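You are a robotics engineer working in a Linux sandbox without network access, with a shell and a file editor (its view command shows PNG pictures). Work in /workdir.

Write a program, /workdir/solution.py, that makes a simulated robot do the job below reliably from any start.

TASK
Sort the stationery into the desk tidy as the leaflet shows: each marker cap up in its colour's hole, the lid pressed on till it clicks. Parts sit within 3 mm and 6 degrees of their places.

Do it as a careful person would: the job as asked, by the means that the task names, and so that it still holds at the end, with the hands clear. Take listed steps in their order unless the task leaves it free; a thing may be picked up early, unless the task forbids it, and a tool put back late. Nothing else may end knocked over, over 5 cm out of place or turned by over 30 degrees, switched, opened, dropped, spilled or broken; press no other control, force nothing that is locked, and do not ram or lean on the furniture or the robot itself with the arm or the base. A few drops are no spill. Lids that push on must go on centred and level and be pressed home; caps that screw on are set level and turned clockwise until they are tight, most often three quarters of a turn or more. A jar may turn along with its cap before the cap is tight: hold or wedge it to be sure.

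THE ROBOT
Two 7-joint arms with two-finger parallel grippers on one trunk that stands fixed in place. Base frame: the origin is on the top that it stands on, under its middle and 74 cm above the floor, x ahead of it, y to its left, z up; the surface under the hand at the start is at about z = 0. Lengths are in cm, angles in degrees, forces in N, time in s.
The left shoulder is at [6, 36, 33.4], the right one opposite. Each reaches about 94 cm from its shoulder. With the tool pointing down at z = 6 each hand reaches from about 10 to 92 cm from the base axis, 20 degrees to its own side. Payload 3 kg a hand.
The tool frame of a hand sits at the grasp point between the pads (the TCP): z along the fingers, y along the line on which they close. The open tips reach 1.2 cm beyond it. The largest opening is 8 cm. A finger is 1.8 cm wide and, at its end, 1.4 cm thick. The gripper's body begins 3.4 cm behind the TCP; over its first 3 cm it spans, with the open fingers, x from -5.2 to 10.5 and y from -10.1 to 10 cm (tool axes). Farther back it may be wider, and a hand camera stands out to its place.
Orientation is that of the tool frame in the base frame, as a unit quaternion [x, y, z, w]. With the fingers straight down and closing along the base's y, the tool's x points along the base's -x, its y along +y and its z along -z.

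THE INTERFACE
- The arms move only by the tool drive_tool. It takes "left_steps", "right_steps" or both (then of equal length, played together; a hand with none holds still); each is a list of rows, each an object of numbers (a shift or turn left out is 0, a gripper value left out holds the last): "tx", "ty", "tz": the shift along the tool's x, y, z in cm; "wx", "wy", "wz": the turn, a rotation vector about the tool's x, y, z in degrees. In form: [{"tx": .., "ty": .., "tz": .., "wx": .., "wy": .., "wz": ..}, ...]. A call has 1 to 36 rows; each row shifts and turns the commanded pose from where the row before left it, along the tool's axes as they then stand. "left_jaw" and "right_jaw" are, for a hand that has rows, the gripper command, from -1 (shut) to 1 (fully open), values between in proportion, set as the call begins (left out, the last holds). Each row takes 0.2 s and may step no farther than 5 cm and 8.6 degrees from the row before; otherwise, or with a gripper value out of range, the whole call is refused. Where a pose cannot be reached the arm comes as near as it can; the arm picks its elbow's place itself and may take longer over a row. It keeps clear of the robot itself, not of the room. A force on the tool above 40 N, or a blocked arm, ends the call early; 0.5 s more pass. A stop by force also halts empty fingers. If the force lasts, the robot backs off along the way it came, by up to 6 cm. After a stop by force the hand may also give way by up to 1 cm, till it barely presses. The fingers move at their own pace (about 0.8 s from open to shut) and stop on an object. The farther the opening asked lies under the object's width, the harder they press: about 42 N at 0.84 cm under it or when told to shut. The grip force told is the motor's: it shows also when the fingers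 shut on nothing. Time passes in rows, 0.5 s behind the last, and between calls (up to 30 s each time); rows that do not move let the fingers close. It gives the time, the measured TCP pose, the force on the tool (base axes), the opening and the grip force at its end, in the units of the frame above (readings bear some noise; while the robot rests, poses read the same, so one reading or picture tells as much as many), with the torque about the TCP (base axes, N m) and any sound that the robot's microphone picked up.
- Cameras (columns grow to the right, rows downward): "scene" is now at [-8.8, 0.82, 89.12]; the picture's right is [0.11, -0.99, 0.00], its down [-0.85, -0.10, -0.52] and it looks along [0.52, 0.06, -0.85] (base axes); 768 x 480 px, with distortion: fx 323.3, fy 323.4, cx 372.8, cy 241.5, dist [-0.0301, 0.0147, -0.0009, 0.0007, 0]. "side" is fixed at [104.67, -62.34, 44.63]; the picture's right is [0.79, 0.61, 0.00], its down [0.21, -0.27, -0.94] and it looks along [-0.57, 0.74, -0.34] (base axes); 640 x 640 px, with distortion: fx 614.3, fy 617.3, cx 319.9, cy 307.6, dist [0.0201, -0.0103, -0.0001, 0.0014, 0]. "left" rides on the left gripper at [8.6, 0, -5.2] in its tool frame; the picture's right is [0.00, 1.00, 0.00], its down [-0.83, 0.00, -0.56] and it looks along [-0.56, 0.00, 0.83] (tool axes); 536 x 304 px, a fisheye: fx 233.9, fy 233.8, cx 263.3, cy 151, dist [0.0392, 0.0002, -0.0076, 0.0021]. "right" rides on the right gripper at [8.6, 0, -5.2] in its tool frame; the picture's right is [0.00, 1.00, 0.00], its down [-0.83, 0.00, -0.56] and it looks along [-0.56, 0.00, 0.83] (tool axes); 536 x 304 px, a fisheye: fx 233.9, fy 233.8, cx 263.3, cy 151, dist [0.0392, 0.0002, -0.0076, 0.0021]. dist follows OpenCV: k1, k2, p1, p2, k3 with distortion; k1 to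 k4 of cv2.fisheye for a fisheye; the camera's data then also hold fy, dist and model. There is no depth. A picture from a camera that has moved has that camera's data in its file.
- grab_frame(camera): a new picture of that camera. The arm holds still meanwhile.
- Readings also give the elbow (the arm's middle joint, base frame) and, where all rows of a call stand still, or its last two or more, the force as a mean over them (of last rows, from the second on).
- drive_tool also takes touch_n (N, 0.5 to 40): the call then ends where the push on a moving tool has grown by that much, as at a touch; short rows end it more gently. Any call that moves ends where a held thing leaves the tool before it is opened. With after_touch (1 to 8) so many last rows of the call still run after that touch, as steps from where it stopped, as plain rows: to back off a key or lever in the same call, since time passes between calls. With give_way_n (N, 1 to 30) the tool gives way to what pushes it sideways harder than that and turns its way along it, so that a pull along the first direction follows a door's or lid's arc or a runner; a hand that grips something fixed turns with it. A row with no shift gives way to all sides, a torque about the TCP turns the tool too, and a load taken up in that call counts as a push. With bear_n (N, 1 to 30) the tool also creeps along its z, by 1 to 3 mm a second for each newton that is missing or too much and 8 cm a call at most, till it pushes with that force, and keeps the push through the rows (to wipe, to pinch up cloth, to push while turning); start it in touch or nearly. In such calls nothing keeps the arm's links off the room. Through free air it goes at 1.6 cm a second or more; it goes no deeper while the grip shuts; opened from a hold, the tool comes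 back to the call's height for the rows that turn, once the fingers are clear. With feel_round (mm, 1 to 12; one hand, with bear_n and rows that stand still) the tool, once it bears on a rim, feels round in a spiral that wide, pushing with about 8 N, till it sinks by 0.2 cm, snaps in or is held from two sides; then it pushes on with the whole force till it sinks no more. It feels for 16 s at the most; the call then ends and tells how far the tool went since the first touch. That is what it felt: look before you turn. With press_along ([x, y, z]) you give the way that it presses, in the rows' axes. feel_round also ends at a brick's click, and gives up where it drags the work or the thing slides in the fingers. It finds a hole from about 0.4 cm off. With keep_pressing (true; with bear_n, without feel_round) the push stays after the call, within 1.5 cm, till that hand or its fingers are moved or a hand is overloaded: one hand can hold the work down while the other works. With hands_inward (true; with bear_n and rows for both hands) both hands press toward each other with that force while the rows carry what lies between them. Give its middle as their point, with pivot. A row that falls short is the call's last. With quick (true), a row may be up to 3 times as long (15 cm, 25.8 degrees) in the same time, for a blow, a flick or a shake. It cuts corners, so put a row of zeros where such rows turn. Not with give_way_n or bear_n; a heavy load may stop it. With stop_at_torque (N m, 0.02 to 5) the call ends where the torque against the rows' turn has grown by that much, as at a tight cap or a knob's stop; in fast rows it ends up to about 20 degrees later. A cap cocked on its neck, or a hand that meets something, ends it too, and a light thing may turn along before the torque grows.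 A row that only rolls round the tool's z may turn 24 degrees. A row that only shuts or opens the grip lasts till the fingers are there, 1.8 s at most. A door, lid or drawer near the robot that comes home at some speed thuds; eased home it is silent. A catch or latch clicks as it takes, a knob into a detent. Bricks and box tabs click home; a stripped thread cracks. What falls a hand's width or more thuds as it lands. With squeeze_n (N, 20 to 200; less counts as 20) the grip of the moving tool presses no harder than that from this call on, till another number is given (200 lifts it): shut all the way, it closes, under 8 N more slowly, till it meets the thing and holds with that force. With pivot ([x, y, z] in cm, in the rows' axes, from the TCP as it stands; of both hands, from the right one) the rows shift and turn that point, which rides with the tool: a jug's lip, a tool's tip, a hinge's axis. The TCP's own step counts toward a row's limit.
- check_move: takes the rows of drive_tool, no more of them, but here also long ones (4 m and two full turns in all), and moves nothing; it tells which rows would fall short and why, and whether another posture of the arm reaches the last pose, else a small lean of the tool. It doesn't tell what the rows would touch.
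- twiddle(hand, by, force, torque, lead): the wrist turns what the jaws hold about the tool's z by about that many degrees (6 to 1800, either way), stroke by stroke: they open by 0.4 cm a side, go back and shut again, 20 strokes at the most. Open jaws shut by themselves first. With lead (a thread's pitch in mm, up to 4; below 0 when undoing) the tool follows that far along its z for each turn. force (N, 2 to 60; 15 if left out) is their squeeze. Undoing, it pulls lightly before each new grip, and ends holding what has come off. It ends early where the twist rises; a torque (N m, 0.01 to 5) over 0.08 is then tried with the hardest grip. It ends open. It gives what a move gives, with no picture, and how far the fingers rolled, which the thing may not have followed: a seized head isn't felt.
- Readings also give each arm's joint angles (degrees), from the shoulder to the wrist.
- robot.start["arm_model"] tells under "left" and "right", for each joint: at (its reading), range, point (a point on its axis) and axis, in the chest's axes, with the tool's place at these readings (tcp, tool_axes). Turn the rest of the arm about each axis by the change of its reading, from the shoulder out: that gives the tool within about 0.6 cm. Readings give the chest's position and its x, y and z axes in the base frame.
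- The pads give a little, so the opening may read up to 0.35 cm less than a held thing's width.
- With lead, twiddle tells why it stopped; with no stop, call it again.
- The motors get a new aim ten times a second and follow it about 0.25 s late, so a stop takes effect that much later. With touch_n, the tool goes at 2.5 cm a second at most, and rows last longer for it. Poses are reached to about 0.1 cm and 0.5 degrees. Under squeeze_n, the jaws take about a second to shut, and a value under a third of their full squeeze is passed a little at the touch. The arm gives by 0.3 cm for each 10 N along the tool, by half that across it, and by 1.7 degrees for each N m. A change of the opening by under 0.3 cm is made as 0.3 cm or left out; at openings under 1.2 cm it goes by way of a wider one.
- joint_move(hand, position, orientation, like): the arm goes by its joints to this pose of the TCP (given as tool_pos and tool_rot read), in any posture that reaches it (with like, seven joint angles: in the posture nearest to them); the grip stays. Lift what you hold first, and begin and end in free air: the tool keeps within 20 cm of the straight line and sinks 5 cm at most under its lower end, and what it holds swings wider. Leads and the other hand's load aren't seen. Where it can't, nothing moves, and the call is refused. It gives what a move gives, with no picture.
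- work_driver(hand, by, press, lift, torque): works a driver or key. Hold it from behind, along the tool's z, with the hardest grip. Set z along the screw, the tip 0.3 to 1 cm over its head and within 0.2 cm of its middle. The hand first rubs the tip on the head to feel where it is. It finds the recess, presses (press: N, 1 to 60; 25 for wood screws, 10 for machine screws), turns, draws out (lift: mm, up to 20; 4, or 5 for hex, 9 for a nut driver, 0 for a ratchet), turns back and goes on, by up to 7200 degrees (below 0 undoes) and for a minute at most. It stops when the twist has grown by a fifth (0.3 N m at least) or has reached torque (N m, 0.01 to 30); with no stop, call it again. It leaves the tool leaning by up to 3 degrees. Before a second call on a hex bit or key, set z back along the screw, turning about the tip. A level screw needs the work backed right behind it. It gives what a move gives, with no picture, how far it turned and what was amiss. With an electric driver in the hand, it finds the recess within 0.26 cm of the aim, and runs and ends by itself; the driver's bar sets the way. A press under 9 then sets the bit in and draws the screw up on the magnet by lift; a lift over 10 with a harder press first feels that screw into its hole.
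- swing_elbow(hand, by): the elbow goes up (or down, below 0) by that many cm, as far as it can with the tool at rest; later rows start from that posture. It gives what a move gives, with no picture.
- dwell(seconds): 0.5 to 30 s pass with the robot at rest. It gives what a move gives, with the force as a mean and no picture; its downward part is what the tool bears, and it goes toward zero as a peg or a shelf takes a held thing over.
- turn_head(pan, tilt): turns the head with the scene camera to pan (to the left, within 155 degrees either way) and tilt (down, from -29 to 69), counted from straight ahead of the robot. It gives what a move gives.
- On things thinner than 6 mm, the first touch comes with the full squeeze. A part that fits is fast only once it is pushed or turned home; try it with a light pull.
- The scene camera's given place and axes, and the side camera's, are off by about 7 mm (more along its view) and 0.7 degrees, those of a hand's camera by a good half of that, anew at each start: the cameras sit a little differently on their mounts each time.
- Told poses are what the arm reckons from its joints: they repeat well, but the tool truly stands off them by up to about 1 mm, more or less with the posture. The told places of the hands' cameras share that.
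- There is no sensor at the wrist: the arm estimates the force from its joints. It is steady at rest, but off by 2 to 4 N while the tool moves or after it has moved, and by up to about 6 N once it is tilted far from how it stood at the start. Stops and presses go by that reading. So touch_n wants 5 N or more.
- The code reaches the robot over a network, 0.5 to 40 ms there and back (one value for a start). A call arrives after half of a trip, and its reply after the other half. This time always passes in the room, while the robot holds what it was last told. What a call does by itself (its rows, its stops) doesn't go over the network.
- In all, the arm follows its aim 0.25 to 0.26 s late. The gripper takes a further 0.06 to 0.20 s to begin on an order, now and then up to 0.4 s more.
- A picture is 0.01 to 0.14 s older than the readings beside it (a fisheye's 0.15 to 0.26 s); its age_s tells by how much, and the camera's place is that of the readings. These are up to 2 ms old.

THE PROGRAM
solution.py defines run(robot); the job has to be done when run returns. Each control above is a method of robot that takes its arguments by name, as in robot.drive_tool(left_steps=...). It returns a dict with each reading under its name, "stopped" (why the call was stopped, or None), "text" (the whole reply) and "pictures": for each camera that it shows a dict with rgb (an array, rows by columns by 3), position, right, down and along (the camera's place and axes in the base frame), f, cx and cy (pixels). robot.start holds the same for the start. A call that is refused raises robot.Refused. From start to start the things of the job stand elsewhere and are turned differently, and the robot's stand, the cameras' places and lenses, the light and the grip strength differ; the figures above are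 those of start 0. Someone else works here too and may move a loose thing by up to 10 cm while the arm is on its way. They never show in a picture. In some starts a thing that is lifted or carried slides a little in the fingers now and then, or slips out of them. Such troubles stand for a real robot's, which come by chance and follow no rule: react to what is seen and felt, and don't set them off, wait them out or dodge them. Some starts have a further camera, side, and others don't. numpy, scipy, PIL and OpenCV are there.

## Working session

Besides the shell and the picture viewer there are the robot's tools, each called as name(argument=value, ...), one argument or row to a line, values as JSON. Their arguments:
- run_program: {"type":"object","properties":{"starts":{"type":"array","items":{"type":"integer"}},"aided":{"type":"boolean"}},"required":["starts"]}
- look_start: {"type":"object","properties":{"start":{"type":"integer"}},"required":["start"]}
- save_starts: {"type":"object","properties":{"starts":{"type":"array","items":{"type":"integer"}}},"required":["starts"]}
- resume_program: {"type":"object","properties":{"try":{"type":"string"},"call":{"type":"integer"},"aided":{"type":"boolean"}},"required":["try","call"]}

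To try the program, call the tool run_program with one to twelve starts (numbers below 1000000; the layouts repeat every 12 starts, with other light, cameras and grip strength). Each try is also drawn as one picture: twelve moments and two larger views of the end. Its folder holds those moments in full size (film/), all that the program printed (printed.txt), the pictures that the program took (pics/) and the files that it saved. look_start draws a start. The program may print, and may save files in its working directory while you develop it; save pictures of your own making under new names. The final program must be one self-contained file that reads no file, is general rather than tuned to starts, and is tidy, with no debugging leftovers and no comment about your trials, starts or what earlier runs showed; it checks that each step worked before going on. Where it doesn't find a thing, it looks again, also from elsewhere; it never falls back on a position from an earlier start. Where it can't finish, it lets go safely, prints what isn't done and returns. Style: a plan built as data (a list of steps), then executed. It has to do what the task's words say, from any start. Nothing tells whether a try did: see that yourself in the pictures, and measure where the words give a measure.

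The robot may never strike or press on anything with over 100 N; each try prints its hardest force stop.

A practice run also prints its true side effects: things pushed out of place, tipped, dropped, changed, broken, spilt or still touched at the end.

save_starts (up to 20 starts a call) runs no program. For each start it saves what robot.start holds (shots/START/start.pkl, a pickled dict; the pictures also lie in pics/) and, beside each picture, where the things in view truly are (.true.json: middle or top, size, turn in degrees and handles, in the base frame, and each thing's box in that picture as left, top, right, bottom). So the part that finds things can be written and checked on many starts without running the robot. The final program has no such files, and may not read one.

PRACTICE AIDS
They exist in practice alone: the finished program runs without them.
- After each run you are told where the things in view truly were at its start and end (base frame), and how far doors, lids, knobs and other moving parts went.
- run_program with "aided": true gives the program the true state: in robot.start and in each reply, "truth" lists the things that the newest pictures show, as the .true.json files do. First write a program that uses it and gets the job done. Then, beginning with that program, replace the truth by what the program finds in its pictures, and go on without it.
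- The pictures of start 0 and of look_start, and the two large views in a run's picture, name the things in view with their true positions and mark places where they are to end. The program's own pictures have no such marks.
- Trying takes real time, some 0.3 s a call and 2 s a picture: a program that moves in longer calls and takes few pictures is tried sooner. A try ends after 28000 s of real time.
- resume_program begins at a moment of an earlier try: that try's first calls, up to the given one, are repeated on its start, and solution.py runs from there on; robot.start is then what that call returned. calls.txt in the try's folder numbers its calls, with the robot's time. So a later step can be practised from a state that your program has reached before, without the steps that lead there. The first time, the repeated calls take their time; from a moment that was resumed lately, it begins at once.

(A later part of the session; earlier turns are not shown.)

```bash
cd /workdir && ls -la . src dev runs && cat src/00_head.py src/10_geometry.py src/30_chain.py dev/lib.py
```

```text
.:
total 44
drwxr-xr-x  8 agent agent 4096 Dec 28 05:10 .
drwxr-xr-x 22 root  root  4096 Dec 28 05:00 ..
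drwxr-xr-x  2 agent agent 4096 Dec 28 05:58 dev
drwxr-xr-x  2 agent agent 4096 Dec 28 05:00 pics
drwxr-xr-x 20 agent agent 4096 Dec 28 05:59 runs
drwxr-xr-x 22 agent agent 4096 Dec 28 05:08 shots
-rw-r--r--  1 agent agent 9198 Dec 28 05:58 solution.py
drwxr-xr-x  2 agent agent 4096 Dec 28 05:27 src
drwxr-xr-x  3 agent agent 4096 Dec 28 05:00 start0

dev:
total 8236
drwxr-xr-x 2 agent agent    4096 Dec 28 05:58 .
drwxr-xr-x 8 agent agent    4096 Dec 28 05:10 ..
-rw-r--r-- 1 agent agent    1824 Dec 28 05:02 cam.py
-rw-r--r-- 1 agent agent     662 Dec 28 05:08 crops.py
-rw-r--r-- 1 agent agent    1200 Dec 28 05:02 e1.py
-rw-r--r-- 1 agent agent    2009 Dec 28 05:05 e2.py
-rw-r--r-- 1 agent agent    2223 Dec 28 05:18 e3.py
-rw-r--r-- 1 agent agent    1978 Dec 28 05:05 explib.py
-rw-r--r-- 1 agent agent    1015 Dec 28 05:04 leaf.py
-rw-r--r-- 1 agent agent    1263 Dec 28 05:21 leaf2.py
-rw-r--r-- 1 agent agent     185 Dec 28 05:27 lib.py
-rw-r--r-- 1 agent agent    1427 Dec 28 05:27 model.py
-rw-r--r-- 1 agent agent     747 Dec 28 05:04 mont.py
-rw-r--r-- 1 agent agent    7522 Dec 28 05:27 p1.py
-rw-r--r-- 1 agent agent    6603 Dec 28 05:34 p2.py
-rw-r--r-- 1 agent agent    7070 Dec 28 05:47 p3.py
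-rw-r--r-- 1 agent agent    4216 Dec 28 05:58 p4.py
-rw-r--r-- 1 agent agent 1301142 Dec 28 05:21 panel7.png
-rw-r--r-- 1 agent agent 1325356 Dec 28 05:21 panel8.png
-rw-r--r-- 1 agent agent 1243454 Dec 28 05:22 panel9.png
-rw-r--r-- 1 agent agent    1831 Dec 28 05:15 rectv.py
-rw-r--r-- 1 agent agent 4456271 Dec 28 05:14 survey.pkl
-rw-r--r-- 1 agent agent   11261 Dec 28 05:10 survey.py

runs:
total 80
drwxr-xr-x 20 agent agent 4096 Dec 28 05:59 .
drwxr-xr-x  8 agent agent 4096 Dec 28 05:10 ..
drwxr-xr-x  4 agent agent 4096 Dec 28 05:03 002_start5
drwxr-xr-x  4 agent agent 4096 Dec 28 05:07 003_start5
drwxr-xr-x  4 agent agent 4096 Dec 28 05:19 005_start3
drwxr-xr-x  4 agent agent 4096 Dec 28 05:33 006_start3
drwxr-xr-x  4 agent agent 4096 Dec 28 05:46 007_start3
drwxr-xr-x  4 agent agent 4096 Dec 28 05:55 008_start3
drwxr-xr-x  4 agent agent 4096 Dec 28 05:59 009_start120
drwxr-xr-x  4 agent agent 4096 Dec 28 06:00 009_start121
drwxr-xr-x  4 agent agent 4096 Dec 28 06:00 009_start122
drwxr-xr-x  4 agent agent 4096 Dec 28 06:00 009_start123
drwxr-xr-x  4 agent agent 4096 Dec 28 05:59 009_start124
drwxr-xr-x  4 agent agent 4096 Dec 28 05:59 009_start125
drwxr-xr-x  4 agent agent 4096 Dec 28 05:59 009_start126
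drwxr-xr-x  4 agent agent 4096 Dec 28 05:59 009_start127
drwxr-xr-x  4 agent agent 4096 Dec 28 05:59 009_start128
drwxr-xr-x  4 agent agent 4096 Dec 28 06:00 009_start129
drwxr-xr-x  4 agent agent 4096 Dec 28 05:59 009_start130
drwxr-xr-x  4 agent agent 4096 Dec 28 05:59 009_start131

src:
total 20
drwxr-xr-x 2 agent agent 4096 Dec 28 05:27 .
drwxr-xr-x 8 agent agent 4096 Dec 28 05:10 ..
-rw-r--r-- 1 agent agent   93 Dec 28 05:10 00_head.py
-rw-r--r-- 1 agent agent 2340 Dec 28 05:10 10_geometry.py
-rw-r--r-- 1 agent agent 2549 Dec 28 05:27 30_chain.py
import itertools

import cv2
import numpy as np
from scipy.spatial.transform import Rotation

# ---------------------------------------------------------------- geometry (cm, degrees)

X, Y, Z = np.eye(3)


def unit(v):
    v = np.asarray(v, float)
    return v / (np.linalg.norm(v, axis=-1, keepdims=True) + 1e-12)


def shift(x=0.0, y=0.0, z=0.0):
    T = np.eye(4)
    T[:3, 3] = x, y, z
    return T


def turn(axis, degrees):
    T = np.eye(4)
    T[:3, :3] = cv2.Rodrigues(np.radians(degrees) * np.asarray(axis, float))[0]
    return T


def frame(rotation, position):
    T = np.eye(4)
    T[:3, :3], T[:3, 3] = rotation, position
    return T


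def inverse(T):
    return frame(T[:3, :3].T, -T[:3, :3].T @ T[:3, 3])


def apply(T, points):
    return np.asarray(points, float) @ T[:3, :3].T + T[:3, 3]


def rotation_vector(R):
    return Rotation.from_matrix(R[:3, :3]).as_rotvec()


def from_twist(twist):
    return frame(cv2.Rodrigues(np.array(twist[3:], float))[0], twist[:3])


def to_twist(T):
    return np.r_[T[:3, 3], rotation_vector(T)]


def gap(A, B):
    """Distance and angle between two poses."""
    twist = to_twist(inverse(A) @ B)
    return np.linalg.norm(twist[:3]), np.degrees(np.linalg.norm(twist[3:]))


def blend(A, B, share):
    twist = to_twist(inverse(A) @ B)
    return A @ from_twist(twist * share)


def heading(T):
    return np.degrees(np.arctan2(T[1, 0], T[0, 0]))


def lean(T):
    return np.degrees(np.arccos(np.clip(T[2, 2], -1, 1)))


def box(x, y, z):
    """A box as (middle, half size); each extent is a pair, or a half size about zero."""
    span = np.array([(-e, e) if np.isscalar(e) else sorted(e) for e in (x, y, z)], float)
    return np.array([span.mean(1), (span[:, 1] - span[:, 0]) / 2])


def hidden(eye, points, boxes):
    """Which points lie behind one of the boxes, seen from the eye (all in the boxes' frame)."""
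    way = points - eye
    way = np.where(np.abs(way) < 1e-9, 1e-9, way)[:, None]
    a = (boxes[:, 0] - boxes[:, 1] - eye) / way
    b = (boxes[:, 0] + boxes[:, 1] - eye) / way
    enter, leave = np.minimum(a, b).max(2), np.maximum(a, b).min(2)
    return ((enter < leave) & (leave > 0) & (enter < 1)).any(1)


def box_distance(points, boxes):
    """Signed distance of each point from the nearest box."""
    q = np.abs(points[:, None] - boxes[:, 0]) - boxes[:, 1]
    return (np.linalg.norm(np.maximum(q, 0), axis=2) + np.minimum(q.max(2), 0)).min(1)


# ---------------------------------------------------------------- the arms


class Chain:
    """The kinematics of one arm."""

    EASY = np.array([0.0, 15.0, 0.0, 105.0, 0.0, 70.0, -45.0])
    STIFFNESS = np.array([0.4, 0.3, 1.0, 0.1, 0.5, 0.3, 0.05])

    def __init__(self, model, chest):
        self.zero = np.array(model["at"], float)
        self.low, self.high = np.array(model["range"], float).T
        self.points = apply(chest, model["point"])
        self.axes = unit(model["axis"]) @ chest[:3, :3].T
        self.tool = chest @ frame(Rotation.from_matrix(np.transpose(model["tool_axes"])).as_matrix(), model["tcp"])

    def links(self, joints):
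        """How each link has moved from where it stood in the model."""
        T, moved = np.eye(4), []
        for point, axis, angle in zip(self.points, self.axes, np.radians(joints - self.zero)):
            R = cv2.Rodrigues(axis * angle)[0]
            T = T @ frame(R, point - R @ point)
            moved.append(T)
        return np.array(moved)

    def pose(self, joints):
        return self.links(joints)[-1] @ self.tool

    def margin(self, joints):
        return np.minimum(joints - self.low, self.high - joints).min()

    def solve(self, goal, joints, rounds=60):
        """Easy joint angles for a pose of the tool, found from the given ones; None if there are none."""
        for count in range(rounds):
            links = self.links(joints)
            now = links[-1] @ self.tool
            miss = np.r_[(goal[:3, 3] - now[:3, 3]) / 30, cv2.Rodrigues(goal[:3, :3] @ now[:3, :3].T)[0].ravel()]
            axes = np.einsum("kij,kj->ki", links[:, :3, :3], self.axes)
            points = np.einsum("kij,kj->ki", links[:, :3, :3], self.points) + links[:, :3, 3]
            J = np.c_[np.cross(axes, now[:3, 3] - points) / 30, axes].T
            over = np.maximum(joints - self.high + 25, 0) + np.minimum(joints - self.low - 25, 0)
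            pull = -np.radians(self.STIFFNESS * (joints - self.EASY) + 8 * over)
            softness = 1 / (self.STIFFNESS + 8 * (over != 0) + 0.5)
            back = softness[:, None] * J.T @ np.linalg.inv(J * softness @ J.T + 1e-4 * np.eye(6))
            drift = softness * pull - back @ J @ (softness * pull) if count < rounds - 6 else 0 * pull
            if np.abs(miss).max() < 2e-3 and np.abs(drift).max() < 0.01:
                return joints
            step = np.degrees(back @ miss + drift)
            joints = np.clip(joints + step / max(1, np.abs(step).max() / 20), self.low + 2, self.high - 2)
        return None
import glob, os
def load_src(g, upto='99'):
    for f in sorted(glob.glob('/workdir/src/*.py')):
        if os.path.basename(f)[:2] <= upto: exec(compile(open(f).read(), f, 'exec'), g)
```

```bash
cd /workdir && cat dev/survey.py dev/cam.py
```

```text
import sys,glob,json,pickle
exec(open('/workdir/src/00_head.py').read()); exec(open('/workdir/src/10_geometry.py').read())
from cam import Cam
MOUNT=frame(np.array([[0,1,0],[-.8262,0,-.5634],[-.5634,0,.8262]]).T,[8.62,0,-5.22])
class V:
    def __init__(s,f):
        s.f=f; s.name=f.split('_')[-1][:-4]; d=json.load(open(f[:-4]+'.json')); s.c=Cam(d); s.told=frame(s.c.R,s.c.p); s.c.R=np.eye(3); s.c.p=np.zeros(3)
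        s.rgb=cv2.imread(f)[...,::-1].copy(); s.im=cv2.GaussianBlur(s.rgb.astype(np.float32),(0,0),0.6); s.tool=s.told@inverse(MOUNT); s.jit=np.eye(4)
CONVEX,CONCAVE,FLAT,RIDGE=0,1,2,3
class M:
    def __init__(s,counts): s.rows=[]; s.boxes=[]; s.counts=counts; s.i=0; s.tags=[]
    def line(s,a,b,na,da,nb,db,kind=CONVEX,tag='',trim=0.3,step=0.4):
        a=np.array(a,float);b=np.array(b,float);L=np.linalg.norm(b-a);t=(b-a)/L
        if s.i>=len(s.counts): s.counts.append(max(1,int((L-2*trim)/step)+1))
        n=s.counts[s.i]; s.i+=1
        for u in (np.linspace(trim,L-trim,n) if n>1 else [L/2]):
            s.rows.append(np.r_[a+t*u,t,na,da,nb,db,kind]); s.tags.append(tag)
    def rect(s,cx,hx,hy,z,top,side,out=1,up=1,kind=CONVEX,tag='',trim=.3):
        for d,h,k in ((X,hx,hy),(-X,hx,hy),(Y,hy,hx),(-Y,hy,hx)):
            t=np.cross(Z,d); c=np.array([cx,0,z])+d*h
            sg=-1 if kind==CONVEX else 1
            s.line(c-t*k,c+t*k,Z*up,sg*out*d*top,out*d,sg*up*Z*side,kind,tag,trim)
    def block(s,hx,hy,z0,z1,tag,cx=0,bottom=True,r=0,top=9):
        s.rect(cx,hx,hy,z1,min(top,2*min(hx,hy)),z1-z0,tag=tag+'top',trim=min(.3+r,min(hx,hy)*.8))
        if bottom: s.rect(cx,hx,hy,z0,2*min(hx,hy),z1-z0,up=-1,tag=tag+'bot',trim=min(.3+r,min(hx,hy)*.8))
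        if z1-z0>1 and r==0:
            for a in (1,-1):
                for b in (1,-1): s.line([cx+a*hx,b*hy,z0],[cx+a*hx,b*hy,z1],a*X,-b*Y*2*hy,b*Y,-a*X*2*hx,tag=tag+'vert')
    def circle(s,c,r,wi,wo,tag,n=20):
        for a in np.arange(n)*2*np.pi/n:
            d=np.array([np.cos(a),np.sin(a),0]); s.rows.append(np.r_[np.array(c)+r*d,np.cross(Z,d),Z,-d*wi,Z,d*wo,FLAT]); s.tags.append(tag)
def base(m,d,eye):
    m.block(17,6,0,1.8,'',top=1.2)
    for c,hx,hy,t in ((d['px'],d['pa'],d['pb'],'p'),(d['cx'],d['ca'],d['cb'],'c')):
        m.rect(c,hx,hy,1.8,1.2,1.8-d[t+'z'],out=-1,tag=t+'top'); m.rect(c,hx,hy,d[t+'z'],5,1.8-d[t+'z'],out=-1,kind=CONCAVE,tag=t+'floor')
    m.boxes=[box(17,(d['cb'],6),(0,1.8)),box(17,(-6,-d['cb']),(0,1.8)),box((-17,d['px']-d['pa']),6,(0,1.8)),box((d['px']+d['pa'],d['cx']-d['ca']),6,(0,1.8)),box((d['cx']+d['ca'],17),6,(0,1.8)),box(17,6,(0,.7)),box((-17,-7),(d['pb'],6),(0,1.8)),box((-17,-7),(-6,-d['pb']),(0,1.8))]
def memo(m,d,eye):
    m.block(d['a'],d['b'],0,d['h'],''); m.boxes=[box(d['a'],d['b'],(0,d['h']))]
def pot(m,d,eye):
    m.rect(0,d['a'],d['a'],d['h'],7,9,tag='top',trim=.7); m.rect(0,d['b'],d['b'],0,7,9,up=-1,tag='bot',trim=.7); m.rect(0,d['i'],d['i'],d['h'],.3,9,out=-1,tag='in',trim=.7)
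    for a in (1,-1):
        for b in (1,-1): m.line([a*d['v'],b*d['v'],.6],[a*d['v'],b*d['v'],8.2],a*X,-b*Y*7,b*Y,-a*X*7,tag='vert')
    m.boxes=[box((3.55,3.65),3.65,(0,9)),box((-3.55,-3.65),3.65,(0,9)),box(3.65,(3.55,3.65),(0,9)),box(3.65,(-3.55,-3.65),(0,9))]
def grid(m,d,eye):
    m.block(d['a'],d['a'],d['u'],d['t'],'pl'); m.rect(0,d['b'],d['b'],0,6,2,up=-1,tag='plug',trim=.8); m.block(d['p'],d['p'],d['t'],d['h'],'post',bottom=False)
    for a in (1,-1):
        for b in (1,-1):
            m.circle([a*d['c'],b*d['c'],d['t']],d['ro'],.45,.5,'ro'); m.circle([a*d['c'],b*d['c'],d['t']],d['ri'],1,.45,'ri')
    m.boxes=[box(d['a'],d['a'],(d['u'],d['t'])),box(d['b'],d['b'],(0,d['u'])),box(d['p'],d['p'],(0,d['h']))]
def holder(m,d,eye):
    m.block(3.4,5,0,1.6,'',top=1.2); m.boxes=[box(3.4,5,(0,1.6))]
def divider(m,d,eye):
    m.block(d['t'],d['l'],1.1,d['h'],'',bottom=False); m.boxes=[box(d['t'],d['l'],(0,d['h']))]
def lid(m,d,eye):
    m.rect(0,d['a'],d['b'],d['h'],.3,d['h'],tag='top',trim=1.3); m.rect(0,d['a'],d['b'],0,.3,d['h'],up=-1,tag='bot',trim=1.3); m.block(d['ha'],d['hb'],d['h0'],d['h1'],'h',r=.3)
    m.boxes=[box(d['ha'],d['hb'],(d['h0'],d['h1'])),box(d['a'],d['b'],(0,d['h']))]
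def case(m,d,eye):
    m.rect(0,d['a'],d['b'],d['h'],9,4,tag='top',trim=1.2); m.rect(0,d['a0'],d['b0'],0,9,4,up=-1,tag='bot',trim=1.2)
    m.boxes=[box(.1,.1,.1)]
def marker(m,d,eye):
    e=unit([eye[0],eye[1],0]); sd=np.cross(Z,e); D=np.hypot(eye[0],eye[1])
    for z0,z1,r,t in ((-6.,d['z3'],d['rb'],'body'),(d['z4']+.2,6.2,d['rc'],'cap')):
        for sg in (1,-1):
            n=e*r/D+sg*sd*np.sqrt(1-(r/D)**2); m.line(n*r+Z*z0,n*r+Z*z1,e,-n*1.6,-e,-n*1.6,tag=t)
    for k in ('z1','z2','z3','z4'):
        for a in np.radians([-40,-20,0,20,40]):
            n=e*np.cos(a)+sd*np.sin(a); m.rows.append(np.r_[n*.8+Z*d[k],np.cross(Z,n),n,Z*1.,n,-Z*1.,FLAT]); m.tags.append(k)
    m.boxes=[box(.55,.55,6.7)]
def clip(m,d,eye):
    w=d['w']; A=np.array([0,0,d['h']]); B=np.array([0,d['l'],d['k']]); C=np.zeros(3); nt=unit(np.cross(X,B-A)); 
    m.line(A-X*w,A+X*w,nt,B-A,-Y,C-A,tag='ridge'); m.line(C-X*w,C+X*w,-Z,Y*2,-Y,A-C,tag='foot'); m.line(B-X*w,B+X*w,nt,A-B,-Z,-Y*2,tag='lip')
    for sg in (1,-1):
        m.line(A+sg*X*w,B+sg*X*w,nt,-sg*X*4,sg*X,-Z*.7,tag='side'); m.line(A+sg*X*w,C+sg*X*w,-Y,-sg*X*4,sg*X,Y*1.5,tag='back')
    m.boxes=[box(w,(0,1),(0,.9))]
def P(x,y,z,yaw): return shift(x,y,z)@turn(Z,yaw)
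def MK(x,y,yaw): return shift(x,y,1.73)@turn(Z,yaw)@turn(X,-90)
D=dict(base=dict(px=-11.3,pa=3.95,pb=3.95,pz=.8,cx=5.2,ca=10.4,cb=4.8,cz=.8),memo=dict(a=2.55,b=3.8,h=1.7),pot=dict(a=3.8,b=3.75,i=3.5,h=9,v=3.65),
  grid=dict(a=3.9,b=3.4,u=2.2,t=2.5,p=.45,h=4.4,c=1.85,ro=1.55,ri=1.05),holder={},divider=dict(t=.1,l=4.25,h=3.9),lid=dict(a=10.55,b=4.95,h=.9,ha=3,hb=.7,h0=.9,h1=2.8),case=dict(a=10.2,b=4.6,h=4.6,a0=10.2,b0=4.6),
  marker=dict(rb=.8,rc=.85,z1=-5.6,z2=-2.8,z3=-.3,z4=2.3),clip=dict(w=2.05,h=1.6,l=2.6,k=.3))
TH=[['base',P(46.5,11.8,.9,90)],['pot',P(42.5,-13.2,.9,98)],['grid',P(54.5,-13.7,.9,170)],['memo',P(64.5,24.1,.9,-74)],['memo',P(65.2,32.1,.9,101)],['holder',P(48,-24.7,.9,90)],
    ['divider',P(48,-26.7,1.4,90)],['divider',P(48,-22.7,1.4,90)],['lid',P(46,50,.9,180)],['case',P(46,36.8,.9,-178)],
    ['marker',MK(62.8,-6.9,96)],['marker',MK(62.7,-.6,-94)],['marker',MK(62.6,5.1,83)],['marker',MK(62.6,10.9,94)],['clip',P(65,-16.2,.9,160)@shift(0,-3.5,0)]]
CN={k:[] for k in D}
def build(k,d,eye):
    m=M(CN[k]); globals()[k](m,d,eye); return np.array(m.rows),np.array(m.boxes),m.tags
FING=np.array([box(1.2,(3.7,5.6),(-1.4,1.4)),box(1.2,(-3.7,-5.6),(-1.4,1.4)),box(1.5,(3.7,7),(-4,-.7)),box(1.5,(-3.7,-7),(-4,-.7)),box(3.4,10.6,(-10,-3.4))])
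def measure(v,ti,reach,mounts,BX):
    k,T=TH[ti]; C=v.told@mounts[v.name]@v.jit; eye=apply(inverse(T),C[:3,3]); R,bx,tags=build(k,D[k],eye)
    Pm,Tn,A,Da,B,Db=[R[:,3*i:3*i+3] for i in range(6)]; kind=R[:,18]; w=unit(eye-Pm); fa=(w*A).sum(1)>0; fb=(w*B).sum(1)>0
    ok=np.where(kind==CONVEX,fa|fb,fa&fb)
    if k in('case','lid','pot'): ok&=(fa!=fb)|np.array([t[0] in 'hi' for t in tags])
    Pw=apply(T,Pm+w*.35)
    for j,(k2,T2) in enumerate(TH):
        I=inverse(T2); ok&=~hidden(apply(I,C[:3,3]),apply(I,Pw),BX[j])
    I=inverse(v.tool); ok&=~hidden(apply(I,C[:3,3]),apply(I,Pw),FING)
    G=inverse(C)@T; pr=lambda q:v.c.proj(apply(G,q)); uv=pr(Pm); t=unit(pr(Pm+.05*Tn)-uv); n=np.c_[-t[:,1],t[:,0]]
    ok&=(uv[:,0]>6)&(uv[:,0]<530)&(uv[:,1]>6)&(uv[:,1]<298)&(np.hypot(uv[:,0]-267,uv[:,1]-152)<250)&(np.linalg.norm(eye-Pm,axis=1)<30)&(np.abs((w*Tn).sum(1))<.93)
    wa=np.where(fa,((pr(Pm+Da)-uv)*n).sum(1),99); wb=np.where(fb,((pr(Pm+Db)-uv)*n).sum(1),99)
    if k!='divider': ok&=(np.abs(wa)>2.5)&(np.abs(wb)>2.5)
    else: ok&=(fa!=fb)
    i=np.flatnonzero(ok)
    if len(i)<4: return
    s=np.arange(-reach-1,reach+1.01,.5); g=uv[i,None,None]+s[None,:,None,None]*n[i,None,None]+np.array([-2,-1,0,1,2])[None,None,:,None]*t[i,None,None]
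    g=g.reshape(len(i),-1,2).astype(np.float32); pf=cv2.remap(v.im,g[...,0],g[...,1],cv2.INTER_CUBIC).reshape(len(i),len(s),5,3).mean(2)
    r=np.linalg.norm(pf[:,2:]-pf[:,:-2],axis=2); s=s[1:-1]
    pk=(r[:,1:-1]>=r[:,:-2])&(r[:,1:-1]>r[:,2:]); sc=np.where(pk,np.minimum(r[:,1:-1],25)*np.exp(-.5*(s[1:-1]/(reach*.6))**2),0); j=sc.argmax(1)+1; a=np.arange(len(i))
    off=s[j]+.25*(r[a,j-1]-r[a,j+1])/(r[a,j-1]-2*r[a,j]+r[a,j+1]-1e-9); good=(sc.max(1)>0)&(r[a,j]>4); i=i[good]; off=off[good]; wt=np.minimum(r[a,j][good]/12,1)
    q=apply(G,Pm[i]); J=np.stack([((v.c.proj(q+1e-3*e)-uv[i])*n[i]).sum(1)/1e-3 for e in np.eye(3)],1); Jo=J@G[:3,:3]
    Jd=np.array([((build(k,{**D[k],nm:D[k][nm]+1e-3},eye)[0][i,:3]-Pm[i])*Jo).sum(1)/1e-3 for nm in D[k]]).T.reshape(len(i),len(D[k]))
    return dict(off=off,wt=wt,Jt=np.c_[Jo,np.cross(Pm[i],Jo)],Jc=np.c_[-J,-np.cross(q,J)],Jd=Jd,uv=uv[i],n=n[i],tags=[tags[x] for x in i])
def solve(views,mounts,reach,dims,jit,use=None):
    ix={};N=0;pri=[];cur=[]
    def add(key,sig,c):
        nonlocal N; ix[key]=np.arange(N,N+len(sig)); N+=len(sig); pri.extend(sig); cur.extend(c)
    for h in mounts: add(h,[1]*3+[.02]*3,to_twist(mounts[h]))
    for j,(k,T) in enumerate(TH): add(j,[1,1,.01,.001,.001,.1] if k not in('marker','clip','divider') else [1,1,.1,.05,.05,.1] if k!='marker' else [1,1,1,.05,.05,.001],list(np.r_[0,0,T[2,3]-ZB if k not in('marker','clip','divider') else 0,0,0,0]))
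    for k in D: add(k,[.2 if dims else 1e-5]*len(D[k]),[0]*len(D[k]))
    for v in views: add(v.f,[jit+1e-6]*3+[jit/40+1e-7]*3,to_twist(v.jit))
    H=np.diag(1/np.array(pri)**2); g=-np.array(cur)/np.array(pri)**2; BX=[build(k,D[k],np.ones(3)*9)[1] for k,T in TH]; out={}
    for v in views:
        for j,(k,T) in enumerate(TH):
            if use and k not in use: continue
            m=measure(v,j,reach,mounts,BX)
            if not m: continue
            out[v.f,j]=m; w=m['wt']/(1+(m['off']/(reach*.25))**2)/.6**2; J=np.c_[m['Jc'],m['Jc'],m['Jt'],m['Jd']]; c=np.r_[ix[v.name],ix[v.f],ix[j],ix[k]].astype(int)
            H[np.ix_(c,c)]+=J.T@(J*w[:,None]); g[c]+=J.T@(w*m['off'])
    x=np.linalg.solve(H,g)
    for h in mounts: mounts[h]=mounts[h]@from_twist(x[ix[h]])
    for j in range(len(TH)): TH[j][1]=TH[j][1]@from_twist(x[ix[j]])
    for k in D:
        for nm,dx in zip(D[k],x[ix[k]]): D[k][nm]+=dx
    for v in views: v.jit=v.jit@from_twist(x[ix[v.f]])
    o=np.concatenate([m['off'] for m in out.values()]); print(reach,len(o),'med',np.median(np.abs(o)).round(3),{h:np.r_[to_twist(mounts[h])[:3],np.degrees(to_twist(mounts[h])[3:])].round(2).tolist() for h in mounts},flush=True)
    return out
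ZB=.9
if __name__=='__main__':
    fs=[f for f in sorted(glob.glob('/workdir/runs/003_start5/pics/*.png')) if 0<int(f.split('/')[-1][:3])<140]
    views=[V(f) for f in fs]; mounts=dict(left=np.eye(4),right=np.eye(4))
    for r in (10,10,8,6,5,4): solve(views,mounts,r,False,0,('memo','holder','base','lid','grid','pot'))
    for r in (5,4,4,3,3): out=solve(views,mounts,r,True,0)
    for r in (3,3,2,2): out=solve(views,mounts,r,True,.04)
    for k in D: print(k,{a:round(float(b),3) for a,b in D[k].items()})
    for k,T in TH: print(k,T[:3,3].round(2),round(heading(T),2),round(lean(T),2))
    print('jit',np.array([to_twist(v.jit) for v in views]).std(0)*[1,1,1,57,57,57])
    pickle.dump((D,TH,mounts,{v.f:v.jit for v in views},out),open('survey.pkl','wb'))
import numpy as np, cv2, json
class Cam:
    def __init__(s,d):
        s.p=np.array(d['position'],float)
        R=np.array([d['right'],d['down'],d['along']],float).T
        u,_,vt=np.linalg.svd(R); s.R=u@vt
        s.fx=d['f']; s.fy=d.get('fy',d['f']); s.cx=d['cx']; s.cy=d['cy']; s.k=np.array(d['dist'],float); s.fish=d['model']=='fisheye'
    def proj(s,P):
        q=(np.asarray(P,float)-s.p)@s.R
        x,y,z=q[...,0],q[...,1],q[...,2]; k=s.k
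        if s.fish:
            r=np.hypot(x,y)+1e-12; t=np.arctan2(r,z); t2=t*t
            d=t*(1+t2*(k[0]+t2*(k[1]+t2*(k[2]+t2*k[3]))))/r
            a,b=x*d,y*d
        else:
            x=x/z;y=y/z;r2=x*x+y*y;d=1+r2*(k[0]+r2*(k[1]+r2*k[4]))
            a=x*d+2*k[2]*x*y+k[3]*(r2+2*x*x); b=y*d+k[2]*(r2+2*y*y)+2*k[3]*x*y
        return np.stack([a*s.fx+s.cx,b*s.fy+s.cy],-1)
    def ray(s,uv):
        uv=np.asarray(uv,float); K=np.array([[s.fx,0,s.cx],[0,s.fy,s.cy],[0,0,1]])
        f=cv2.fisheye.undistortPoints if s.fish else cv2.undistortPoints
        n=f(uv.reshape(-1,1,2),K,s.k).reshape(-1,2)
        d=np.c_[n,np.ones(len(n))]@s.R.T
        d/=np.linalg.norm(d,axis=1,keepdims=True)
        return d.reshape(uv.shape[:-1]+(3,))
    def onz(s,uv,z):
        d=s.ray(uv); return s.p+d*((z-s.p[2])/d[...,2])[...,None]
def load(path):
    return Cam(json.load(open(path[:-4]+'.json'))), cv2.imread(path)
def tri(obs):
    A=np.zeros((3,3));b=np.zeros(3)
    for c,uv in obs:
        d=c.ray(uv);M=np.eye(3)-np.outer(d,d);A+=M;b+=M@c.p
    return np.linalg.solve(A,b)
def rect(cam,img,o,ex,ey,w,h,res,interp=cv2.INTER_CUBIC):
    u,v=np.meshgrid((np.arange(int(w*res))+.5)/res,(np.arange(int(h*res))+.5)/res)
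    P=np.array(o)+u[...,None]*np.array(ex)+v[...,None]*np.array(ey)
    m=cam.proj(P).astype(np.float32)
    return cv2.remap(img,m[...,0],m[...,1],interp)
```

```bash
cd /workdir && cat dev/p3.py; cat dev/p4.py | tail -80
```

```text
import pickle,re
np.set_printoptions(precision=2,suppress=True,linewidth=200)
DOWN=turn(Y,180)
class Arm:
    def __init__(s,robot,side,model):
        s.robot,s.side=robot,side; s.chain=Chain(model[side],shift(0,0,33.39)); s.read(robot.start)
    def read(s,r):
        s.reply=r; h=s.side; s.pose=frame(Rotation.from_quat(r[h+'_tool_rot']).as_matrix(),r[h+'_tool_pos']); s.joints=np.array(r[h+'_joint angles']); s.opening=r[h+'_opening']; s.force=np.array(r[h+'_wrist_force']); s.stopped=r['stopped']
    def drive(s,poses,step=3.5,rest=1,opening=None,say='',**o):
        rows=[]; at=s.pose
        for P in poses:
            d,a=gap(at,P); n=int(max(1,np.ceil(d/step),np.ceil(a/8))); A=at
            for i in range(n):
                N=blend(A,P,(i+1)/n); t=to_twist(inverse(at)@N); at=N
                rows.append(dict(zip(('tx','ty','tz','wx','wy','wz'),map(float,np.r_[t[:3],np.degrees(t[3:])]))))
        rows+=[dict(tx=0)]*rest
        if opening is not None: o[s.side+'_jaw']=float(np.clip(opening/4-1,-1,1))
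        for i in range(0,len(rows),36):
            s.read(s.robot.drive_tool(**{s.side+'_steps':rows[i:i+36]},**o))
            if s.stopped: break
        if say or s.stopped:
            print(say,s.side,'pos',s.pose[:3,3],'err',s.pose[:3,3]-at[:3,3],round(gap(at,s.pose)[1],2),'F',s.force,'open',s.opening,s.reply[s.side+'_gripper_force'],'t',s.reply['time'],'STOP' if s.stopped else '',s.stopped or '')
            extra=[l for l in s.reply['text'].split('\n') if not re.match(r'(left|right|time|chest|head|truth|stopped)',l)]
            if extra: print('    |',' | '.join(extra)[:600])
    def settle(s,P,tol=0.05):
        for i in range(5):
            d,a=gap(s.pose,P)
            if d<tol and a<0.3: break
            s.drive([P if a>0.3 else frame(s.pose[:3,:3],P[:3,3])],rest=2)
    def posture(s,P):
        qs=[s.chain.solve(P,np.array([0,15,0,105,j5,70,j7],float)) for j5,j7 in ((0,-45),(0,60),(0,-150),(80,0),(-80,-45))]
        qs=[q for q in qs if q is not None]
        return min(qs,key=lambda q:(Chain.STIFFNESS*(q-Chain.EASY)**2).sum())
    def travel(s,P,z=None):
        z=z or max(s.pose[2,3],P[2,3],20)
        A=shift(z=max(0,z-s.pose[2,3]))@s.pose; B=shift(z=max(0,z-P[2,3]))@P
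        qa=s.chain.solve(A,s.joints); qb=s.posture(B); n=int(np.abs(qa-qb).max()/7)+2
        path=[s.chain.pose(qa+(qb-qa)*u) for u in np.linspace(0,1,n)[1:-1]]
        s.drive([A]+path+[B])
        dq=np.abs(s.joints-qb).max()
        if dq>15 or gap(s.pose,B)[0]>.5:
            print('posture off',s.joints,qb,gap(s.pose,B)); t=s.reply['time']
            s.read(s.robot.joint_move(hand=s.side,position=B[:3,3].tolist(),orientation=Rotation.from_matrix(B[:3,:3]).as_quat().tolist(),like=qb.tolist())); print('  now',s.joints,s.reply['time']-t)
        s.drive([P],rest=2)
    def jaw(s,w,**o): s.drive([],rest=6 if w>0 else 8,opening=w,say='jaw',**o)
    def snap(s,tag):
        r=s.robot.grab_frame(camera=s.side); print('   pic',tag); return r
class Exp:
    def __init__(s,robot):
        s.r=robot; s.L=Arm(robot,'left',MODEL); s.R=Arm(robot,'right',MODEL)
    def truth(s,cam='scene'):
        t=s.r.grab_frame(camera=cam)['truth']; s.T=t['things'] if isinstance(t,dict) else t; return s.T
    def get(s,name,near=None):
        c=[t for t in s.T if name in t['name']]
        if near is not None: c.sort(key=lambda t:np.linalg.norm(np.array(t['centre'][:2])-near[:2]))
        t=c[0]; return shift(*t['centre'])@turn(Z,t['yaw'])
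    def report(s,name):
        s.truth(); B=s.get('bamboo')@shift(z=-.9)
        for t in s.T:
            if name in t['name']: print('  ==',t['name'],apply(inverse(B),t['centre']),'yaw',t['yaw']-heading(B),'tilt',t['tilt'],t['foot_top_z'])
    def best(s,a,pairs):
        def cost(p):
            try: return sum((Chain.STIFFNESS*(a.posture(T)-Chain.EASY)**2).sum() for T in p)
            except ValueError: return 1e9
        return min(pairs,key=cost)
    def pick(s,a,G,w,up=7,squeeze=25,tag=''):
        print('---- pick',tag)
        a.drive([],opening=w); a.travel(shift(z=up)@G); a.settle(shift(z=up)@G); a.snap(tag+' pre')
        a.drive([shift(z=2)@G]); a.drive([G],step=.5,touch_n=6,say='down'); a.snap(tag+' at'); a.jaw(0,squeeze_n=squeeze); s.G=a.pose; a.snap(tag+' shut')
        a.drive([shift(z=1.5)@G],step=.5,say='lift1'); a.snap(tag+' lifted1'); a.drive([shift(z=up)@G],step=1.5,say='lift'); a.snap(tag+' lifted')
    def place(s,a,P,w,up=3,over=.25,z=None,tag='',opening=True):
        a.travel(shift(z=up)@P,z); a.settle(shift(z=up)@P); a.snap(tag+' hover')
        a.drive([shift(z=-over)@P],step=.4,touch_n=6,say='set',rest=2); print('     above place',a.pose[:3,3]-P[:3,3]); a.snap(tag+' set')
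        if opening: s.leave(a,w,tag)
    def leave(s,a,w,tag,way=None):
        a.jaw(w); a.snap(tag+' open'); a.drive(way or [shift(z=8)@a.pose],step=2,say='leave'); a.snap(tag+' after')
    def park(s,a):
        sg=1 if a.side=='left' else -1
        a.travel(shift(45,6+sg*44,30)@DOWN)
    def simple(s,a,name,T,goals,grasps,w,w2,**k):
        G,P=s.best(a,[(T@g,Q@g) for g in grasps for Q in goals])
        s.pick(a,G,w,tag=name,up=k.pop('lift',7)); s.place(a,P@inverse(G)@s.G if 0 else P,w2,tag=name,**k)
def run(robot):
    e=Exp(robot); L,R=e.L,e.R
    e.truth(); B=lambda:e.get('bamboo')@shift(z=-.9)
    Q=[turn(Z,a) for a in (0,90,180,270)]; H=Q[::2]
    K=e.get('case')@shift(z=-2.3); K=K if abs(heading(inverse(B())@K))<90 else K@Q[2]
    for i in range(2):
        e.simple(L,'memo',e.get('memo',np.array([70,30]))@shift(z=-.85),[K@shift(0,0,3.3)@q for q in H],[q@shift(z=2.05)@Q[1]@DOWN for q in H],7,6,over=0); e.park(L); e.report('memo')
    a=R; T=e.get('pink clip'); T[2,3]=.9
    g=shift(0,0,.5)@Q[1]@DOWN
    g=shift(0,0,.6)@Q[2]@DOWN
    G=T@g
    a.drive([],opening=8); a.travel(shift(z=7)@G); a.settle(shift(z=7)@G); a.snap('pre'); a.drive([shift(z=2)@G]); a.settle(shift(z=2)@G); a.drive([G],step=.3,touch_n=6,say='down'); a.drive([shift(z=.08)@a.pose],say='up'); a.snap('at'); a.jaw(0,squeeze_n=20); a.snap('shut')
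    h=a.pose[2,3]-.9
    a.drive([shift(z=7)@G],step=1.5,say='lift'); a.snap('lifted'); e.report('pink')
    g=shift(0,0,h)@Q[2]@DOWN
    P=K@shift(-6.9,0,4.7)@g; print(P)
    if apply(inverse(K),apply(P,[8,0,0]))[0]<-6.9: print('camera on pot side!')
    else:
        e.place(a,P,8,over=0,tag='pink'); e.park(a); e.report('pink')
    a=L; T=e.get('green clip'); T[2,3]=.9
    e.simple(a,'green',T,[K@shift(6.9,0,4.2)],[shift(0,-2.7,1.5)@Q[1]@q@DOWN for q in H],6,5,over=0); e.park(a); e.report('green clip')
    for a in (L,R):
        for yaw in (0,):
            a.travel(K@shift(0,0,16)@turn(Z,-90)@shift(0,0,0)@DOWN@turn(Y,25)); a.snap('top'); e.park(a)
    e.simple(L,'lid',e.get('lid')@shift(z=-1.4),[K@shift(0,0,3.85)@q for q in H],[q@shift(z=2.3)@DOWN for q in H],3.5,3,over=.3,opening=False)
    L.drive([],rest=12,bear_n=10,say='press10'); L.drive([],rest=12,bear_n=20,say='press20'); L.drive([],rest=12,bear_n=30,say='press30'); print(L.reply['text']); print(L.reply.keys()); e.leave(L,3,'lid'); e.park(L); e.report('')

import pickle,re
np.set_printoptions(precision=2,suppress=True,linewidth=200)
DOWN=turn(Y,180)
class Arm:
    def __init__(s,robot,side,model):
        s.robot,s.side=robot,side; s.chain=Chain(model[side],shift(0,0,33.39)); s.read(robot.start)
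    def read(s,r):
        s.reply=r; h=s.side; s.pose=frame(Rotation.from_quat(r[h+'_tool_rot']).as_matrix(),r[h+'_tool_pos']); s.joints=np.array(r[h+'_joint angles']); s.opening=r[h+'_opening']; s.force=np.array(r[h+'_wrist_force']); s.stopped=r['stopped']
    def drive(s,poses,step=3.5,rest=1,opening=None,say='',**o):
        rows=[]; at=s.pose
        for P in poses:
            d,a=gap(at,P); n=int(max(1,np.ceil(d/step),np.ceil(a/8))); A=at
            for i in range(n):
                N=blend(A,P,(i+1)/n); t=to_twist(inverse(at)@N); at=N
                rows.append(dict(zip(('tx','ty','tz','wx','wy','wz'),map(float,np.r_[t[:3],np.degrees(t[3:])]))))
        rows+=[dict(tx=0)]*rest
        if opening is not None: o[s.side+'_jaw']=float(np.clip(opening/4-1,-1,1))
        for i in range(0,len(rows),36):
            s.read(s.robot.drive_tool(**{s.side+'_steps':rows[i:i+36]},**o))
            if s.stopped: break
        if say or s.stopped:
            print(say,s.side,'pos',s.pose[:3,3],'err',s.pose[:3,3]-at[:3,3],round(gap(at,s.pose)[1],2),'F',s.force,'open',s.opening,s.reply[s.side+'_gripper_force'],'t',s.reply['time'],'STOP' if s.stopped else '',s.stopped or '')
            extra=[l for l in s.reply['text'].split('\n') if not re.match(r'(left|right|time|chest|head|truth|stopped)',l)]
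            if extra: print('    |',' | '.join(extra)[:600])
    def settle(s,P,tol=0.05):
        for i in range(5):
            d,a=gap(s.pose,P)
            if d<tol and a<0.3: break
            s.drive([P if a>0.3 else frame(s.pose[:3,:3],P[:3,3])],rest=2)
    def posture(s,P):
        qs=[s.chain.solve(P,np.array([0,15,0,105,j5,70,j7],float)) for j5,j7 in ((0,-45),(0,60),(0,-150),(80,0),(-80,-45))]
        qs=[q for q in qs if q is not None]
        return min(qs,key=lambda q:(Chain.STIFFNESS*(q-Chain.EASY)**2).sum())
    def travel(s,P,z=None):
        z=z or max(s.pose[2,3],P[2,3],20)
        A=shift(z=max(0,z-s.pose[2,3]))@s.pose; B=shift(z=max(0,z-P[2,3]))@P
        qa=s.chain.solve(A,s.joints); qb=s.posture(B); n=int(np.abs(qa-qb).max()/7)+2
        path=[s.chain.pose(qa+(qb-qa)*u) for u in np.linspace(0,1,n)[1:-1]]
        s.drive([A]+path+[B])
        dq=np.abs(s.joints-qb).max()
        if dq>15 or gap(s.pose,B)[0]>.5:
            print('posture off',s.joints,qb,gap(s.pose,B)); t=s.reply['time']
            s.read(s.robot.joint_move(hand=s.side,position=B[:3,3].tolist(),orientation=Rotation.from_matrix(B[:3,:3]).as_quat().tolist(),like=qb.tolist())); print('  now',s.joints,s.reply['time']-t)
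        s.drive([P],rest=2)
    def jaw(s,w,**o): s.drive([],rest=6 if w>0 else 8,opening=w,say='jaw',**o)
    def snap(s,tag):
        r=s.robot.grab_frame(camera=s.side); print('   pic',tag); return r

MOUNT=frame(np.array([[0,1,0],[-.8268,0,-.5625],[-.5625,0,.8268]]).T,[8.63,0,-5.22])
def look(t,yaw,pitch,d):
    R=turn(Z,yaw)@DOWN@turn(Y,pitch); C=R@MOUNT
    return shift(*(np.array(t)-d*C[:3,2]-C[:3,3]))@R
def jm(a,B):
    qb=a.posture(B); t=a.reply['time']
    try: a.read(a.robot.joint_move(hand=a.side,position=B[:3,3].tolist(),orientation=Rotation.from_matrix(B[:3,:3]).as_quat().tolist(),like=qb.tolist()))
    except a.robot.Refused as e: print('refused',e); return
    print(a.side,qb,np.abs(a.joints-qb).max().round(1),np.round(gap(a.pose,B),2),round(a.reply['time']-t,1),a.stopped)
def run(robot):
    A={h:Arm(robot,h,robot.start['arm_model']) for h in ('left','right')}
    park=lambda a,sg:jm(a,shift(6,36*sg,42)@turn(Z,30*sg)@shift(32)@DOWN)
    park(A['left'],1)
    for h,sg,ys,c in (('right',-1,(-22,-6,9),0),('left',1,(48,34,20),26)):
        a=A[h]
        for y in ys:
            jm(a,look([50,y,0],0,34,32)); a.snap('')
        for yaw,pitch,d,x in ((0,0,27,52),(-sg*85,30,23,50),(-sg*170,10,25,48),(sg*70,10,25,52)):
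            jm(a,look([x,c,1],yaw,pitch,d)); a.snap('')
        park(a,sg)
    r=robot.grab_frame(camera='scene')
    pickle.dump((robot.start['truth'],r['truth']),open('truth.pkl','wb'))
```

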